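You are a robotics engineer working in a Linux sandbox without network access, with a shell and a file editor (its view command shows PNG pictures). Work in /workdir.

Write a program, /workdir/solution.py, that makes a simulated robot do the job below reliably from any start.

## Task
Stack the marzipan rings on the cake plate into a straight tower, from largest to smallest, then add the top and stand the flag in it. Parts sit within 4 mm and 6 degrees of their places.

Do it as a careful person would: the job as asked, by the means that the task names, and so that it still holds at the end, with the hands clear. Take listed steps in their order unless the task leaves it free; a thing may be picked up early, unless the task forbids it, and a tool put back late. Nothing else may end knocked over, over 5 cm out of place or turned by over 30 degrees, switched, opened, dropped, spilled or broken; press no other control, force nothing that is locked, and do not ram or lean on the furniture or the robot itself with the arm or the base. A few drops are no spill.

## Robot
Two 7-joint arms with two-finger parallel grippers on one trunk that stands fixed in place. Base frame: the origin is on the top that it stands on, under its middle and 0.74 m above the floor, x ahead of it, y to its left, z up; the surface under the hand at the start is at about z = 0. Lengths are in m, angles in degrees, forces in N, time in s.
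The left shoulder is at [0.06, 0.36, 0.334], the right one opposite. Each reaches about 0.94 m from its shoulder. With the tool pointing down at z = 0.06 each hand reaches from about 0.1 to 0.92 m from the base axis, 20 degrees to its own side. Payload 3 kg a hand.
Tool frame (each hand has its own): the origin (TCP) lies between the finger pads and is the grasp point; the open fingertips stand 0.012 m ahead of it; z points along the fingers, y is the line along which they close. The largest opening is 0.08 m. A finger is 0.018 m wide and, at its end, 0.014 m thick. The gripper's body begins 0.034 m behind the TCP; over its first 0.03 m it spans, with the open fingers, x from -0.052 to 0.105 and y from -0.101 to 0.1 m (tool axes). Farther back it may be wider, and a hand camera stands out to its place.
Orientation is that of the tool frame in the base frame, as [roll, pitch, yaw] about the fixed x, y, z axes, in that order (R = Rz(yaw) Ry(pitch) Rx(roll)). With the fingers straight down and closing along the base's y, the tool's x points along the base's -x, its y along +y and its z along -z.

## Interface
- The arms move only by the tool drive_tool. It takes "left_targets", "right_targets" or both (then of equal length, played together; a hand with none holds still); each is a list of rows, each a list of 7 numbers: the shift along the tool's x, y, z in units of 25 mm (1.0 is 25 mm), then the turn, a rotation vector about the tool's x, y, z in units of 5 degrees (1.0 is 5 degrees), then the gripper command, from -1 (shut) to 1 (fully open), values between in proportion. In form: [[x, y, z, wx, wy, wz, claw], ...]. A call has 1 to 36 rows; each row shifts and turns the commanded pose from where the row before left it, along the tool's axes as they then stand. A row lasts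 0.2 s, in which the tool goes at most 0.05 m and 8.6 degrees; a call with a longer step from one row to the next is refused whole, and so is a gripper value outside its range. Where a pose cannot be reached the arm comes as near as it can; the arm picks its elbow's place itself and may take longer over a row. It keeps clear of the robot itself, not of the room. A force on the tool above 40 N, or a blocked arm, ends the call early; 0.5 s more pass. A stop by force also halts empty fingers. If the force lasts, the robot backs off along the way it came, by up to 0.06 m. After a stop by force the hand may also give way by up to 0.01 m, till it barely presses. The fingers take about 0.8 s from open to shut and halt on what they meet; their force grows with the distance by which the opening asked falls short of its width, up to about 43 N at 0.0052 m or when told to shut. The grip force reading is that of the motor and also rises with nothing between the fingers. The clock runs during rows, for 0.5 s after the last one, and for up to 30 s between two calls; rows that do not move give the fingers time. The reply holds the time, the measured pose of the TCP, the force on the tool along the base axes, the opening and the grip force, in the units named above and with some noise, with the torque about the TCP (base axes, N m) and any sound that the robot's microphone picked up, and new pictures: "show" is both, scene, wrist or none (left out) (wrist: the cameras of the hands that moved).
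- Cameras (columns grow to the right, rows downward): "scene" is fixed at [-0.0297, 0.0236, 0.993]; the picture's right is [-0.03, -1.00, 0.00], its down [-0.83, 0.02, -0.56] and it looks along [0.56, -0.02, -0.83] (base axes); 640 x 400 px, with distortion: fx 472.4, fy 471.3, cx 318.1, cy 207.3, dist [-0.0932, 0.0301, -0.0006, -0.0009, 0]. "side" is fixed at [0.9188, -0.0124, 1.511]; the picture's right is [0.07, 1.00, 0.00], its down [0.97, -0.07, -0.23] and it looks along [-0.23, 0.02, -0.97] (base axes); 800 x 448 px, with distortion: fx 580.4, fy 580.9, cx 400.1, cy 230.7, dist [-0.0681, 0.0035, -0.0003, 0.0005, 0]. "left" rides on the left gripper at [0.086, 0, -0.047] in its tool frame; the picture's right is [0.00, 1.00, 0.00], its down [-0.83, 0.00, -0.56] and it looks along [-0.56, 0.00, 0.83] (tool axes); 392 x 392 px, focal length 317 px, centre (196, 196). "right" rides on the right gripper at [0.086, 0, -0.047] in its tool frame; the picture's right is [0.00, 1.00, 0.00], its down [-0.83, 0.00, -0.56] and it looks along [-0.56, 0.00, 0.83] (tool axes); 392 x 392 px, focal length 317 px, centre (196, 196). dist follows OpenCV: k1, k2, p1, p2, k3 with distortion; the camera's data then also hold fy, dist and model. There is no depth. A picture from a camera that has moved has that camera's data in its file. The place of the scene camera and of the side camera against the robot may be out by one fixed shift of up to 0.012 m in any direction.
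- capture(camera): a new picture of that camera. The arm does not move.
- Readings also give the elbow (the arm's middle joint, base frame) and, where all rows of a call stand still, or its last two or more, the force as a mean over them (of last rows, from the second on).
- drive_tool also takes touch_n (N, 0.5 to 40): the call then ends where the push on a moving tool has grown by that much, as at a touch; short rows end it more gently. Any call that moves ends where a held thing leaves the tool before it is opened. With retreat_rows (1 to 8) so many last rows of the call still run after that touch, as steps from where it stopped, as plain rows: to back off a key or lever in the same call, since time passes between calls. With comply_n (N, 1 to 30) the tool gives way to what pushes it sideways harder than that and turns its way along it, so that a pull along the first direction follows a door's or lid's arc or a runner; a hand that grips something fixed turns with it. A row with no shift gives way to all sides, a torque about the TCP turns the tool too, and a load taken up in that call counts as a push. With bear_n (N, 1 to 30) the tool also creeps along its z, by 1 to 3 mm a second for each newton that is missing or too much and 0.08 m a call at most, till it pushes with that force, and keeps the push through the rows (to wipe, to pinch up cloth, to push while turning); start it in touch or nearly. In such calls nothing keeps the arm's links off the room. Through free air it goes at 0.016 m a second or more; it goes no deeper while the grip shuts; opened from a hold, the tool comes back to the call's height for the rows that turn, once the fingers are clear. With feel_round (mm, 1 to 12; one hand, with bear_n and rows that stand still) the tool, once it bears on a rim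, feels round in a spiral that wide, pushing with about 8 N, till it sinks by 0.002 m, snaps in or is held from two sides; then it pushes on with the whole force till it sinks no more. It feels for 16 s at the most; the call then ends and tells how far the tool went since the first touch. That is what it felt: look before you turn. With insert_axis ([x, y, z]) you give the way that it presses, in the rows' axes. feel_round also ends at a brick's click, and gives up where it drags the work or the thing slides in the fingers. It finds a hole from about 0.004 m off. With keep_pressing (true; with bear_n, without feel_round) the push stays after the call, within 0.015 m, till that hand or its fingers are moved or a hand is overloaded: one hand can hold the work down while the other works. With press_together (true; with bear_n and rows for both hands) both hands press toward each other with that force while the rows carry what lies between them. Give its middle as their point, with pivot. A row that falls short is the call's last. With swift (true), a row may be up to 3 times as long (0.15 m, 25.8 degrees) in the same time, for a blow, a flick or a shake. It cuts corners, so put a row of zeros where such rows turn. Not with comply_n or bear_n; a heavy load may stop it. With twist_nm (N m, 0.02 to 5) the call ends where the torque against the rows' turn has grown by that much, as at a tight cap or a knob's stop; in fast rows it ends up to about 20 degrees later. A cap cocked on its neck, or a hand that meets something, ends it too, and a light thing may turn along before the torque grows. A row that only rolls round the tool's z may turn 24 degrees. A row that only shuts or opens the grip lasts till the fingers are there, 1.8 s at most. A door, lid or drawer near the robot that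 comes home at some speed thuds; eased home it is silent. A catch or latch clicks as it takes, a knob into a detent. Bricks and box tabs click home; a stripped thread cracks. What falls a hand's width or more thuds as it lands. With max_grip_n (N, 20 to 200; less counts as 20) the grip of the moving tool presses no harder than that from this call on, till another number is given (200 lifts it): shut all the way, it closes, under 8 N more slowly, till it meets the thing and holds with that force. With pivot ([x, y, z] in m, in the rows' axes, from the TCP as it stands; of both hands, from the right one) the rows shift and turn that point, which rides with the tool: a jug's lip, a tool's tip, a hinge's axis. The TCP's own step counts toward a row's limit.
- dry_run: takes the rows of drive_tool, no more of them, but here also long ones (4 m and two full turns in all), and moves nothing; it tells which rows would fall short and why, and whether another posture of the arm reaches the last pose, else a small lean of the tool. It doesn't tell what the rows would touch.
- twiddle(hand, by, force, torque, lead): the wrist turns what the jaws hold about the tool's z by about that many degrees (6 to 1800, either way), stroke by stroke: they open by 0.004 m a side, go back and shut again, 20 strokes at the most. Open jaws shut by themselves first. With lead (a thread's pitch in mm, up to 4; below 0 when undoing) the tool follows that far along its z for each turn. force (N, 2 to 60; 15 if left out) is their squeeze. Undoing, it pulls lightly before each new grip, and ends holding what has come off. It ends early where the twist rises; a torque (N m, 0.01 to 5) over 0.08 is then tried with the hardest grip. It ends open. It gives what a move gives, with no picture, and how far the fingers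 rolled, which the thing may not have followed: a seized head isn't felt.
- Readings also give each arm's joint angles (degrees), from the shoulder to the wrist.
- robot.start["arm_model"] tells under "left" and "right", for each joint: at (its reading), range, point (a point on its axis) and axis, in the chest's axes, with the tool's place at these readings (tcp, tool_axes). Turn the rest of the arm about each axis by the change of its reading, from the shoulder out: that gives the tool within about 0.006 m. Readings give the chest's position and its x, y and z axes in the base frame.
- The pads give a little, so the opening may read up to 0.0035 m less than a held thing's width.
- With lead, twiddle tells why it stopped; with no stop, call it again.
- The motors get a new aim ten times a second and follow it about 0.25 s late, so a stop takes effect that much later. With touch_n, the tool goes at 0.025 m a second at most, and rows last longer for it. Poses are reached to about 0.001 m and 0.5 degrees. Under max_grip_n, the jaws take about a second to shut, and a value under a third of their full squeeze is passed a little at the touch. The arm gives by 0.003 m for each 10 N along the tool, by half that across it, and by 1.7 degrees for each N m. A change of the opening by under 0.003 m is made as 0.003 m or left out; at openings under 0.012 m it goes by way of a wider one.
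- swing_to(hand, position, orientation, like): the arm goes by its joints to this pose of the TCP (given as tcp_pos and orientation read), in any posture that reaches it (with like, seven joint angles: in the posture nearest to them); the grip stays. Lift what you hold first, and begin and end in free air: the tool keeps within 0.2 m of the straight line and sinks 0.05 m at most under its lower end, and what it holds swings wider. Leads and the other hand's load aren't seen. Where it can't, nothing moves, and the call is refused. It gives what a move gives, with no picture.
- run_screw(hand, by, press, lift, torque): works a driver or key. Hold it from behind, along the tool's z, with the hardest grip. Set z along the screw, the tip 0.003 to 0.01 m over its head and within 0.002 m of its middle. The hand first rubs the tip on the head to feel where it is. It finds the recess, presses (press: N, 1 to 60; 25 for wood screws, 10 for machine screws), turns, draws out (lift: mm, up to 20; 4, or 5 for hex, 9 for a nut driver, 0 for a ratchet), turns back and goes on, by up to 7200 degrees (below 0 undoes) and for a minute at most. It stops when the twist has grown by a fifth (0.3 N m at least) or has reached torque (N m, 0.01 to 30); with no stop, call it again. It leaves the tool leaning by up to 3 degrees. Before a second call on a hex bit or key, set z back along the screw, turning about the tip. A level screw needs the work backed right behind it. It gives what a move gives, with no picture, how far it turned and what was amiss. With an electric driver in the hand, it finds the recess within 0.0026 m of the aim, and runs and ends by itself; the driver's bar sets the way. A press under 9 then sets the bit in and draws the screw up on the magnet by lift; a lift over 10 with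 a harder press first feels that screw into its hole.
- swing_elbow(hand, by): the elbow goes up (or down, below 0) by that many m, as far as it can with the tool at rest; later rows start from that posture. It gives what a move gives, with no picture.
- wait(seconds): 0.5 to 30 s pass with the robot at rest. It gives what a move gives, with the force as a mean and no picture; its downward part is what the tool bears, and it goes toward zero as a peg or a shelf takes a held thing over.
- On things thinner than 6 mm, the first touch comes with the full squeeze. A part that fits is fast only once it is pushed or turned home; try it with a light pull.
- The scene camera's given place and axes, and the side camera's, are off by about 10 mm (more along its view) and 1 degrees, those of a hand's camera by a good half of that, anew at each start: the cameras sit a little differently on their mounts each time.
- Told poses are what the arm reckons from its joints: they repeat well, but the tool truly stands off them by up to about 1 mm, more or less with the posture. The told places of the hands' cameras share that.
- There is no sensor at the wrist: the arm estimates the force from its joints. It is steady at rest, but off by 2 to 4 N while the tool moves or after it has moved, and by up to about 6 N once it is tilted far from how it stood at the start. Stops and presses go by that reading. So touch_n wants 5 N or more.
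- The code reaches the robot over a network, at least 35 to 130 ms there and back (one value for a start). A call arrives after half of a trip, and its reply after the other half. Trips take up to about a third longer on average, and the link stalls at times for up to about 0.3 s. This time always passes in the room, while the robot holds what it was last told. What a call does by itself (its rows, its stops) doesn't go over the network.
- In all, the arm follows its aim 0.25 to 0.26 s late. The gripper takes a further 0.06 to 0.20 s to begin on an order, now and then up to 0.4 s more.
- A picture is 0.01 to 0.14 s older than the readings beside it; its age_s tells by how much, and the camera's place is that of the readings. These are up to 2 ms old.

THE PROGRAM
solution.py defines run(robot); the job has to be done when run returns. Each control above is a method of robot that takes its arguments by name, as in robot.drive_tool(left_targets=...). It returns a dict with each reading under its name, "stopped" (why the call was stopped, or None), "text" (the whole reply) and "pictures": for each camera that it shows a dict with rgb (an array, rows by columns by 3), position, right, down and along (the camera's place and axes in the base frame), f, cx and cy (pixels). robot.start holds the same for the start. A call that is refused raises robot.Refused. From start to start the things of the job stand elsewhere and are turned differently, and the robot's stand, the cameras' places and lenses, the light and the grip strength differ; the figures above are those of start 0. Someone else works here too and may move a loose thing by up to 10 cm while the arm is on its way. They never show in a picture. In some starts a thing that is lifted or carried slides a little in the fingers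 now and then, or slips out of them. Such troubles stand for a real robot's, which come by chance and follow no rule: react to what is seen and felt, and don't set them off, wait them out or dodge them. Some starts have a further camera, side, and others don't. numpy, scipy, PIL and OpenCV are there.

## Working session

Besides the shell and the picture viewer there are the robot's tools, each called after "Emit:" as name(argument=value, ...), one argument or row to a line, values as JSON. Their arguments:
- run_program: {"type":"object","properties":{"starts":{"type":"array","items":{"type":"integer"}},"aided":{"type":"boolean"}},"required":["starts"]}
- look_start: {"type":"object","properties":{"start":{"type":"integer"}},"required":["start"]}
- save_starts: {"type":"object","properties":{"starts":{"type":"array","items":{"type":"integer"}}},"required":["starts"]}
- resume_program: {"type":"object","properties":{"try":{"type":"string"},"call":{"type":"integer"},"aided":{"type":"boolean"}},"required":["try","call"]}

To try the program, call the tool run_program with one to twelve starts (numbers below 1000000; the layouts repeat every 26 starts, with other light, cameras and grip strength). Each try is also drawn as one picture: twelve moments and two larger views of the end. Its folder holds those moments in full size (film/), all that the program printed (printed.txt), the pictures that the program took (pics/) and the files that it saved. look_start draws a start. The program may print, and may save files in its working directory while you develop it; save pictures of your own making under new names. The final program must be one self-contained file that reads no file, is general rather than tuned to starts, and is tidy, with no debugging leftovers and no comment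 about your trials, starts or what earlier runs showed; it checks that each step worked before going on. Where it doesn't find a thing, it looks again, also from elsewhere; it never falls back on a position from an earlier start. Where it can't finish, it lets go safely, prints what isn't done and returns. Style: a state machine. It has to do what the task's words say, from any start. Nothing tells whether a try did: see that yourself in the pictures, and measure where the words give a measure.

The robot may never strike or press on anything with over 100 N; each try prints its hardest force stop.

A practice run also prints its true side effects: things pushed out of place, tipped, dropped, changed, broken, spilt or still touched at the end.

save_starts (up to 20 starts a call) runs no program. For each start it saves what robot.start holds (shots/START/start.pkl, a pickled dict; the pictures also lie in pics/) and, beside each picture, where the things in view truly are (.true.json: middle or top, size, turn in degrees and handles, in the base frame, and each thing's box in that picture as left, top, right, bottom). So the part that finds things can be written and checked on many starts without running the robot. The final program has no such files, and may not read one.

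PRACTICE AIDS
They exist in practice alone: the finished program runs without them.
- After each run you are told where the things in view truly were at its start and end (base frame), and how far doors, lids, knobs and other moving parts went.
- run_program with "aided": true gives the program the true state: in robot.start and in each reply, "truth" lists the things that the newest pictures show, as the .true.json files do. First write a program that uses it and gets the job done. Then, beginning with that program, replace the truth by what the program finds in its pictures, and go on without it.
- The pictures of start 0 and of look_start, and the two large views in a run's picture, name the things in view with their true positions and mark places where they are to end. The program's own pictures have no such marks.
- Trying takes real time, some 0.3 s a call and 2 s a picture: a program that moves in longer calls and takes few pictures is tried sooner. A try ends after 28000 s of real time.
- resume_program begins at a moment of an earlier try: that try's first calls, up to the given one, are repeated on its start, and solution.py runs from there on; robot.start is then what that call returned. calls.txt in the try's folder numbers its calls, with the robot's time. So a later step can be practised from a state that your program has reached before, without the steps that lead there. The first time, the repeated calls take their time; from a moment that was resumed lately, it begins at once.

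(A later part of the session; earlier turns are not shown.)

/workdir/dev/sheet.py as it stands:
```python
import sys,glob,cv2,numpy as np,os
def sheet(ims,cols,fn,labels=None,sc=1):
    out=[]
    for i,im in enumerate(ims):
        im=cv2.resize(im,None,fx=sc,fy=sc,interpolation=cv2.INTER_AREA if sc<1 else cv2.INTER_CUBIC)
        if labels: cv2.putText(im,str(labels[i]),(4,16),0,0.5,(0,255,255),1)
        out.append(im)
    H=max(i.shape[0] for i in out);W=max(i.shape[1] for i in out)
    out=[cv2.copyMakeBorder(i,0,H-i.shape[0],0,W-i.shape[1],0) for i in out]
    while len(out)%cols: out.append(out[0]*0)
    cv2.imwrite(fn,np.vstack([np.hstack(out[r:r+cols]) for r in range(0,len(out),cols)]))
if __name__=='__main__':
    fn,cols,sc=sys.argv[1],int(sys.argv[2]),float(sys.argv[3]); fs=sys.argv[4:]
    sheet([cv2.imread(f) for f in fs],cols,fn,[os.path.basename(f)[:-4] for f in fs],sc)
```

Emit:
run_program(
  starts=[9],
  aided=true,
)

```text
start 9: the program ran to its end; ended at 393 s after 194 calls; force stops 0; side effects: none; picture: runs/005_start9/film.png
truly, at the start (base frame, m): blue-rimmed cake plate middle [0.467, -0.003, 0.02], turned 90.0 degrees; marzipan ring middle [0.363, -0.366, 0.02], turned -32.0 degrees; marzipan ring middle [0.421, 0.182, 0.02], turned 90.0 degrees; marzipan ring middle [0.631, -0.408, 0.02], turned 59.0 degrees; marzipan ring middle [0.373, 0.382, 0.02], turned 44.0 degrees; marzipan ring middle [0.407, -0.173, 0.02], turned -176.0 degrees; marzipan ring middle [0.621, 0.405, 0.02], turned -53.0 degrees; marzipan ring middle [0.569, -0.207, 0.02], turned 90.0 degrees; marzipan ring middle [0.579, 0.25, 0.02], turned -142.0 degrees; marzipan ring middle [0.638, -0.127, 0.02], turned 90.0 degrees; marzipan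 ring middle [0.678, 0.217, 0.02], turned -1.0 degrees; marzipan top middle [0.675, -0.031, 0.024], turned -122.0 degrees; cake flag middle [0.637, 0.07, 0.064], turned 90.0 degrees; cake board middle [0.512, -0.003, 0.013], turned 90.0 degrees
truly, at the end (base frame, m): blue-rimmed cake plate middle [0.471, -0.007, 0.02], turned 91.0 degrees; marzipan ring middle [0.467, -0.006, 0.031], turned 8.0 degrees; marzipan ring middle [0.467, -0.003, 0.048], turned 50.0 degrees; marzipan ring middle [0.466, -0.004, 0.065], turned 99.0 degrees; marzipan ring middle [0.469, -0.003, 0.082], turned 4.0 degrees; marzipan ring middle [0.467, -0.004, 0.099], turned -137.0 degrees; marzipan ring middle [0.469, -0.004, 0.116], turned -94.0 degrees; marzipan ring middle [0.469, -0.003, 0.133], turned 129.0 degrees; marzipan ring middle [0.469, -0.005, 0.15], turned 176.0 degrees; marzipan ring middle [0.467, -0.002, 0.167], turned 131.0 degrees; marzipan ring middle [0.468, -0.003, 0.184], turned -41.0 degrees; marzipan top middle [0.466, -0.005, 0.205], turned -162.0 degrees; cake flag middle [0.465, 0.018, 0.248], turned 91.0 degrees
truly, parts that move: settle lid turns from 0 (shut) to 97 (open) degrees: -0 at the start, -0 to -0 on the way, -0 at the end
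7.7, 140.8, -37.3, 76.1, 19.0]
 right t 364.4 err [-0.5  1.6  1.2] [-0.1 -0.1 -0.3] F [-1.5, 0.8, 2.4] gap 0.0362 0.0 None q [-25.0, 40.6, 69.0, 93.8, -39.1, 73.6, -39.0]
flook right t 365.8 err [ 0.1 -0.1 -0.7] [-0.1 -0.1 -0.2] F [0.3, 1.2, 1.1] gap 0.0362 0.0 None q [-14.7, 48.7, 61.4, 91.7, -45.3, 67.8, -33.4]
flook right t 367.8 err [0.3 0.6 0. ] [ 0.1 -0.2  0.3] F [0.8, 1.0, 2.1] gap 0.0362 0.1 None q [-11.9, 41.1, 56.8, 98.1, -38.5, 62.3, 12.6]
fabove right t 369.8 err [-0.2 -0.6  0.4] [-0.1  0.2  0. ] F [0.1, 1.6, -0.8] gap 0.0362 0.2 None q [-4.9, 56.2, 55.8, 84.8, -49.1, 65.8, -30.1]
fat right t 371.7 err [ 0.1 -0.2  0. ] [ 0.1 -0.2  0.1] F [-0.8, 2.2, 3.3] gap 0.0362 0.0 None q [-3.7, 59.0, 53.0, 85.1, -50.8, 61.8, -29.3]
fshut right t 373.7 err [ 0.1 -0.2 -0.1] [ 0.  -0.2  0.1] F [-0.9, 2.4, 3.4] gap 0.012 21.2 None q [-3.7, 59.0, 53.0, 85.1, -50.8, 61.8, -29.3]
flift right t 376.3 err [0.  0.4 0.6] [-0.2  0.2  0.1] F [-0.1, 2.4, -0.4] gap 0.012 20.7 None q [-4.8, 56.4, 55.9, 84.6, -49.2, 65.9, -29.9]
fup right t 378.1 err [-1.3  0.4  0.1] [-0.1  0.  -0.4] F [-0.8, 1.2, 0.9] gap 0.012 21.4 None q [-4.9, 46.0, 64.1, 72.8, -40.5, 84.6, -35.6]
fover right t 380.1 err [ 0.3  0.4 -1.1] [0.5 0.  0.2] F [0.9, 1.9, 0.5] gap 0.012 21.3 None q [-47.1, 26.7, 97.0, 118.1, -29.2, 67.8, -27.4]
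[0.466 0.017 0.289] [ 0.466 -0.003  0.205] 2
fnear right t 381.3 err [-0.3  0.2  0.2] [-0.1 -0.2  0.2] F [1.4, 1.7, 1.5] gap 0.012 20.9 None q [-45.9, 27.0, 95.0, 119.4, -29.4, 66.0, -27.2]
fin right t 384.2 err [-0.1  0.  10.4] [-0.3  0.1 -0.2] F [0.0, 2.2, 2.4] gap 0.012 21.3 stopped in row 11 (right hand): the force on the tool changed by as much as was asked; the commanded pose now lies on the row's line, as far along as the tool got q [-42.8, 27.1, 90.9, 121.0, -30.5, 63.3, -27.0]
in z 0.2983 0.21689999999999998 [0.465 0.017 0.249] [ 0.466 -0.005  0.205]
fopen right t 385.9 err [-0.1  0.1  0.1] [ 0.2  0.3 -0.2] F [-0.2, 2.1, 2.3] gap 0.032 0.1 None q [-42.9, 26.7, 91.1, 121.1, -30.7, 63.1, -26.8]
fclear right t 387.1 err [-0.1 -0.8 -0.2] [ 0.1 -0.1  0.1] F [-0.1, 1.9, -0.7] gap 0.032 0.0 None q [-48.1, 26.5, 98.3, 117.2, -28.3, 69.2, -28.1]
[0.465 0.018 0.248] 4 [ 0.466 -0.005  0.205]
fcheck right t 389.7 err [0.1 0.2 0.2] [-0.12  0.   -0.1 ] F [0.3, 3.9, 0.1] gap 0.032 0.0 None q [-83.1, 35.6, 136.4, 133.0, -30.7, 67.6, 37.4]
 right t 392.7 err [-1.  -0.2  0.3] [-0.1  0.2  0.2] F [0.6, 4.4, 1.1] gap 0.032 0.1 None q [-119.5, 59.2, 122.4, 139.0, -46.6, 85.2, 27.0]
```

```bash
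cd /workdir; d=$(ls -d runs/* | tail -1); echo $d; grep -E '^(held|touch z|placed|in z|\[|shut|f)' $d/printed.txt | cut -c1-170
```

```text
runs/005_start9
shut right t 53.0 err [ 0.1 -0.5  0.1] [ 0.  -0.1  0.2] F [-1.5, 2.4, 1.4] gap 0.0164 21.1 None q [-100.5, -50.9, 113.8, 159.2, 95.8, 45.5, -73.4]
held off [ 0.002 -0.001  0.   ] 0
touch z 0.0379
placed [ 0.467 -0.006  0.031] 0 [ 0.471 -0.007  0.02 ]
shut left t 81.7 err [-0.1 -0.1  0.5] [0.  0.  0.2] F [-1.6, -0.1, 1.7] gap 0.0166 21.0 None q [7.9, 18.6, 5.8, 156.3, -19.4, 5.6, 32.5]
held off [0.001 0.    0.   ] 0
touch z 0.0537
placed [ 0.466 -0.003  0.048] 0 [ 0.471 -0.007  0.02 ]
shut right t 109.2 err [0.3 0.3 0.1] [ 0.   0.1 -0.2] F [0.5, 2.8, 4.0] gap 0.0164 21.0 None q [-134.6, -59.8, 123.4, 113.1, 68.9, 50.6, -50.9]
held off [0.002 0.    0.   ] 1
touch z 0.0705
placed [ 0.466 -0.004  0.065] 0 [ 0.471 -0.007  0.02 ]
shut left t 138.2 err [ 0.1 -0.3  0.2] [-0.  -0.   0.1] F [-1.3, 0.5, -0.1] gap 0.0162 21.0 None q [-132.9, -23.9, 138.6, 158.4, 78.8, 15.8, -70.2]
held off [-0.001  0.     0.   ] 0
touch z 0.0877
placed [ 0.469 -0.003  0.082] 0 [ 0.471 -0.007  0.02 ]
shut right t 167.3 err [ 0.2 -0.2  0.1] [ 0.  -0.1  0.3] F [0.6, 2.5, 1.8] gap 0.0166 21.1 None q [-74.8, -52.1, 115.5, 149.3, 88.4, 45.4, -34.3]
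held off [0.002 0.    0.   ] 0
touch z 0.1044
placed [ 0.466 -0.004  0.099] 0 [ 0.471 -0.007  0.02 ]
shut left t 195.2 err [-0.3  0.3  0.1] [ 0.1 -0.1 -0.1] F [-1.1, 1.1, 0.3] gap 0.0164 21.0 None q [-49.1, 43.9, 38.2, 118.2, -48.6, 34.7, 23.5]
held off [-0.001  0.001  0.   ] 0
touch z 0.1211
placed [ 0.469 -0.004  0.116] 0 [ 0.471 -0.007  0.02 ]
shut right t 224.1 err [-0.2  0.2  0.6] [ 0.1 -0.3  0.2] F [0.6, 0.9, 5.0] gap 0.0164 21.0 None q [-106.0, -53.7, 123.6, 124.8, 71.1, 45.0, -31.4]
held off [0. 0. 0.] 0
touch z 0.1391
placed [ 0.468 -0.003  0.133] 0 [ 0.471 -0.007  0.02 ]
shut left t 251.3 err [0.1 0.8 0.6] [ 0.3 -0.1 -0.1] F [-1.1, -0.5, 0.8] gap 0.0172 21.5 None q [-37.6, 41.4, 41.5, 126.1, -54.2, 32.3, 45.5]
held off [-0.001  0.002  0.   ] 0
touch z 0.1556
placed [ 0.469 -0.005  0.15 ] 0 [ 0.471 -0.007  0.02 ]
shut right t 280.0 err [ 0.1  0.2 -0. ] [ 0.1 -0.  -0. ] F [1.3, 3.5, 2.0] gap 0.058 17.7 None q [-111.2, -58.9, 129.3, 104.2, 60.8, 49.3, -12.9]
held off [0. 0. 0.] 0
touch z 0.1719
placed [ 0.467 -0.002  0.167] 0 [ 0.471 -0.007  0.02 ]
shut left t 310.9 err [ 0.1  0.6 -0. ] [-0.  0. -0.] F [-1.7, 0.4, -1.9] gap 0.0506 20.6 None q [-28.5, 55.8, 44.9, 102.3, -54.0, 46.2, 44.4]
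held off [0.    0.001 0.   ] 0
touch z 0.1889
placed [ 0.467 -0.004  0.184] 0 [ 0.471 -0.007  0.02 ]
shut right t 340.9 err [ 0.1 -0.1 -0.7] [-0.1  0.  -0. ] F [1.3, 3.1, 1.9] gap 0.0372 19.0 None q [-122.2, -59.6, 143.1, 86.1, 43.2, 49.3, -74.5]
held off [0.001 0.    0.   ] 1
touch z 0.2049
placed [ 0.466 -0.003  0.205] 0 [ 0.471 -0.007  0.02 ]
flook right t 365.8 err [ 0.1 -0.1 -0.7] [-0.1 -0.1 -0.2] F [0.3, 1.2, 1.1] gap 0.0362 0.0 None q [-14.7, 48.7, 61.4, 91.7, -45.3, 67.8, -33.4]
flook right t 367.8 err [0.3 0.6 0. ] [ 0.1 -0.2  0.3] F [0.8, 1.0, 2.1] gap 0.0362 0.1 None q [-11.9, 41.1, 56.8, 98.1, -38.5, 62.3, 12.6]
fabove right t 369.8 err [-0.2 -0.6  0.4] [-0.1  0.2  0. ] F [0.1, 1.6, -0.8] gap 0.0362 0.2 None q [-4.9, 56.2, 55.8, 84.8, -49.1, 65.8, -30.1]
fat right t 371.7 err [ 0.1 -0.2  0. ] [ 0.1 -0.2  0.1] F [-0.8, 2.2, 3.3] gap 0.0362 0.0 None q [-3.7, 59.0, 53.0, 85.1, -50.8, 61.8, -29.3]
fshut right t 373.7 err [ 0.1 -0.2 -0.1] [ 0.  -0.2  0.1] F [-0.9, 2.4, 3.4] gap 0.012 21.2 None q [-3.7, 59.0, 53.0, 85.1, -50.8, 61.8, -29.3]
flift right t 376.3 err [0.  0.4 0.6] [-0.2  0.2  0.1] F [-0.1, 2.4, -0.4] gap 0.012 20.7 None q [-4.8, 56.4, 55.9, 84.6, -49.2, 65.9, -29.9]
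fup right t 378.1 err [-1.3  0.4  0.1] [-0.1  0.  -0.4] F [-0.8, 1.2, 0.9] gap 0.012 21.4 None q [-4.9, 46.0, 64.1, 72.8, -40.5, 84.6, -35.6]
fover right t 380.1 err [ 0.3  0.4 -1.1] [0.5 0.  0.2] F [0.9, 1.9, 0.5] gap 0.012 21.3 None q [-47.1, 26.7, 97.0, 118.1, -29.2, 67.8, -27.4]
[0.466 0.017 0.289] [ 0.466 -0.003  0.205] 2
fnear right t 381.3 err [-0.3  0.2  0.2] [-0.1 -0.2  0.2] F [1.4, 1.7, 1.5] gap 0.012 20.9 None q [-45.9, 27.0, 95.0, 119.4, -29.4, 66.0, -27.2]
fin right t 384.2 err [-0.1  0.  10.4] [-0.3  0.1 -0.2] F [0.0, 2.2, 2.4] gap 0.012 21.3 stopped in row 11 (right hand): the force on the tool changed by as much as was a
in z 0.2983 0.21689999999999998 [0.465 0.017 0.249] [ 0.466 -0.005  0.205]
fopen right t 385.9 err [-0.1  0.1  0.1] [ 0.2  0.3 -0.2] F [-0.2, 2.1, 2.3] gap 0.032 0.1 None q [-42.9, 26.7, 91.1, 121.1, -30.7, 63.1, -26.8]
fclear right t 387.1 err [-0.1 -0.8 -0.2] [ 0.1 -0.1  0.1] F [-0.1, 1.9, -0.7] gap 0.032 0.0 None q [-48.1, 26.5, 98.3, 117.2, -28.3, 69.2, -28.1]
[0.465 0.018 0.248] 4 [ 0.466 -0.005  0.205]
fcheck right t 389.7 err [0.1 0.2 0.2] [-0.12  0.   -0.1 ] F [0.3, 3.9, 0.1] gap 0.032 0.0 None q [-83.1, 35.6, 136.4, 133.0, -30.7, 67.6, 37.4]
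```

```bash
cd /workdir; cat > /tmp/a.py <<'E'
import sys; sys.path.insert(0,'dev')
from sheet import *
import pickle
st,log=pickle.load(open('runs/005_start9/log.pkl','rb'))
def S(tags,fn,cols,sc=1):
    L=[(t,p['rgb'][...,::-1]) for t,r in log for p in r['pictures'].values() if tags(t)]
    sheet([l[1] for l in L],cols,fn,[l[0] for l in L],sc)
S(lambda t:t[-1:] in '0147' and t[:-1] in('over','near','check','checkb','lift') or t[-2:]=='10' and t[:-2] in('over','near','check','checkb','lift'),'v/a.png',5,.9)
S(lambda t:t[:1]=='f','v/b.png',5,1)
for t,r in log:
    if t[:4] in('shut','touc'): h='left' if r['left_grasp_force']>5 else 'right'; print(t,h,r[h+'_tcp_pos'],r[h+'_elbow'],r[h+'_joint angles'])
E
python3 /tmp/a.py
```

```text
shut right [0.3631, -0.43, 0.0256] [0.183, -0.1119, 0.507] [-100.5, -50.9, 113.8, 159.2, 95.8, 45.5, -73.4]
touch right [0.5051, -0.0507, 0.0379] [0.0838, -0.0561, 0.451] [-80.5, -61.9, 116.4, 121.0, 75.4, 54.6, -50.2]
shut left [0.4209, 0.2404, 0.026] [0.2349, 0.327, 0.6081] [7.9, 18.6, 5.8, 156.3, -19.4, 5.6, 32.5]
touch left [0.5044, 0.0413, 0.0537] [0.2718, 0.279, 0.568] [14.0, 30.1, 19.7, 126.2, -21.3, 26.7, 10.1]
shut right [0.6313, -0.4612, 0.0256] [0.317, -0.197, 0.454] [-134.6, -59.8, 123.4, 113.1, 68.9, 50.6, -50.9]
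touch right [0.5, -0.0441, 0.0705] [0.1, -0.088, 0.51] [-83.3, -49.0, 120.2, 123.4, 62.5, 47.4, -44.6]
shut left [0.3731, 0.4302, 0.0257] [0.226, 0.262, 0.5981] [-132.9, -23.9, 138.6, 158.4, 78.8, 15.8, -70.2]
touch left [0.4998, 0.0342, 0.0877] [0.1079, 0.106, 0.5332] [-85.2, -43.3, 122.5, 123.4, 55.0, 45.0, -39.3]
shut right [0.4072, -0.2167, 0.0256] [0.0611, -0.079, 0.4997] [-74.8, -52.1, 115.5, 149.3, 88.4, 45.4, -34.3]
touch right [0.4935, -0.0366, 0.1044] [0.0741, -0.0879, 0.5139] [-76.7, -49.7, 112.7, 124.2, 62.1, 52.5, -43.0]
shut left [0.6207, 0.4438, 0.0256] [0.2731, 0.528, 0.517] [-49.1, 43.9, 38.2, 118.2, -48.6, 34.7, 23.5]
touch left [0.4935, 0.0252, 0.1211] [0.2859, 0.363, 0.5702] [-18.4, 34.1, 55.7, 125.1, -42.9, 42.8, 26.2]
shut right [0.5688, -0.2403, 0.0261] [0.204, -0.1081, 0.484] [-106.0, -53.7, 123.6, 124.8, 71.1, 45.0, -31.4]
touch right [0.4886, -0.0283, 0.1391] [0.074, -0.113, 0.547] [-75.0, -42.5, 111.2, 125.0, 53.5, 51.6, -37.6]
shut left [0.5791, 0.2793, 0.0261] [0.296, 0.4729, 0.5302] [-37.6, 41.4, 41.5, 126.1, -54.2, 32.3, 45.5]
touch left [0.4873, 0.0161, 0.1556] [0.2731, 0.3691, 0.582] [-22.5, 32.0, 62.4, 125.1, -40.5, 46.5, 26.1]
shut right [0.6381, -0.1268, 0.0255] [0.2269, -0.1059, 0.4529] [-111.2, -58.9, 129.3, 104.2, 60.8, 49.3, -12.9]
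touch right [0.4675, -0.0024, 0.1719] [0.0739, -0.153, 0.5859] [-72.3, -31.8, 112.1, 126.1, 40.5, 48.5, -26.3]
shut left [0.6781, 0.2176, 0.0255] [0.346, 0.4491, 0.4632] [-28.5, 55.8, 44.9, 102.3, -54.0, 46.2, 44.4]
touch left [0.4677, -0.0043, 0.1889] [0.2702, 0.3808, 0.5831] [-27.6, 33.7, 72.2, 124.8, -42.2, 51.9, 30.5]
shut right [0.6751, -0.0311, 0.0243] [0.265, -0.1279, 0.437] [-122.2, -59.6, 143.1, 86.1, 43.2, 49.3, -74.5]
touch right [0.4661, -0.0025, 0.2049] [0.0989, -0.2091, 0.6211] [-76.3, -19.0, 116.6, 127.2, 23.7, 46.4, -15.3]
```

View /workdir/v/a.png

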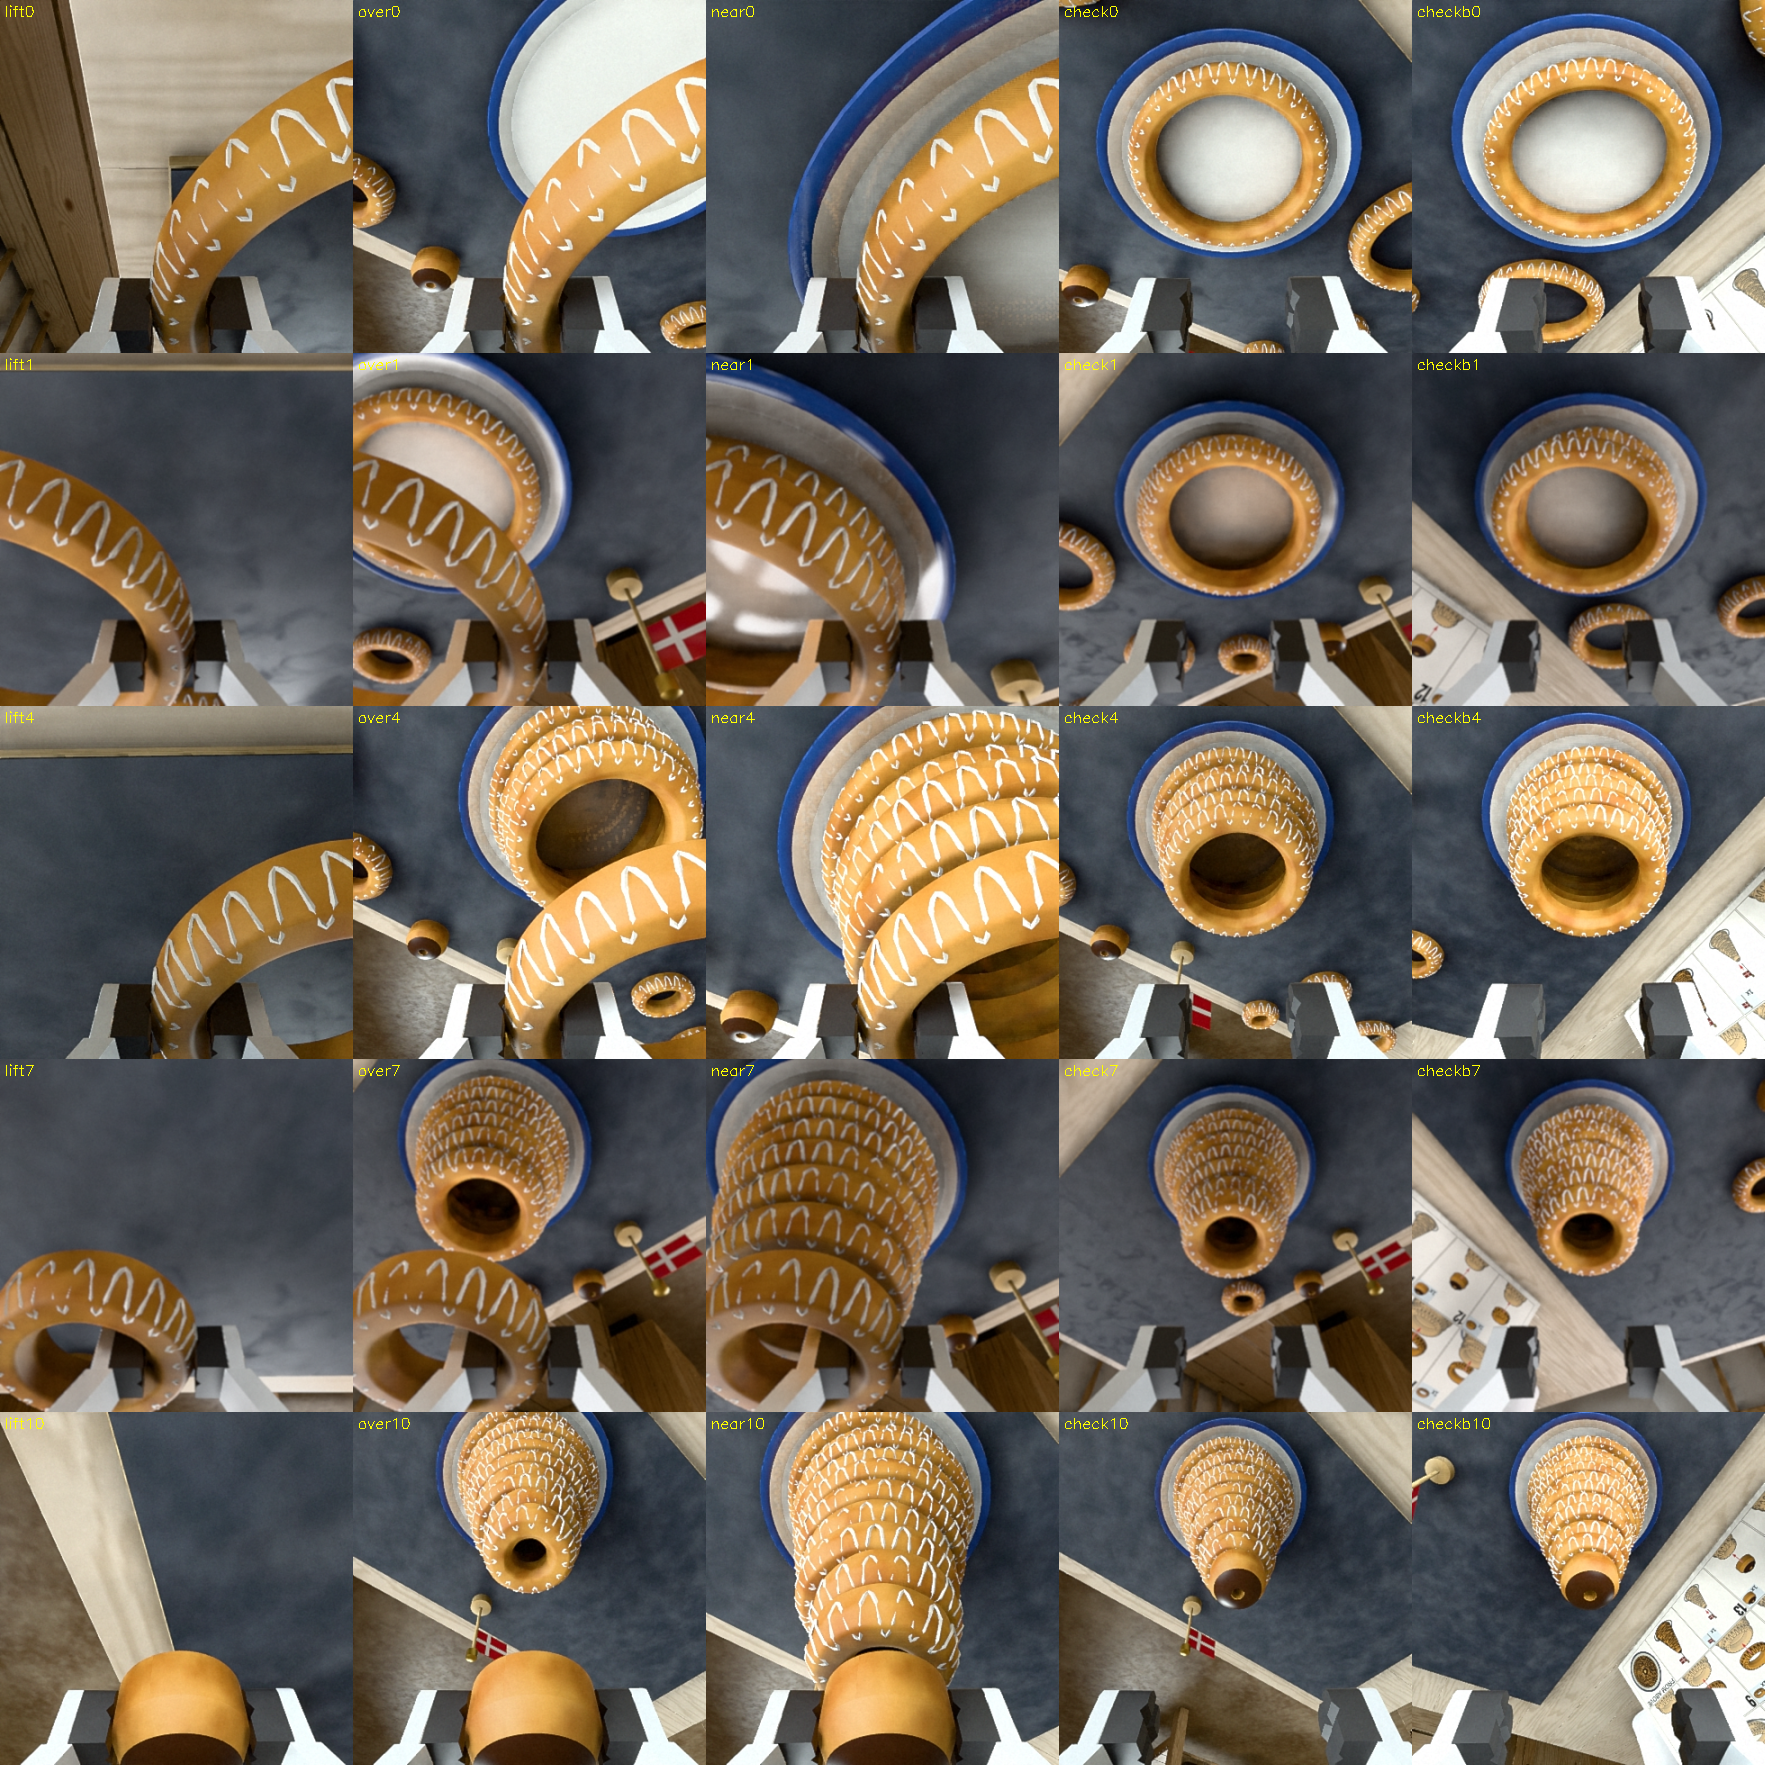

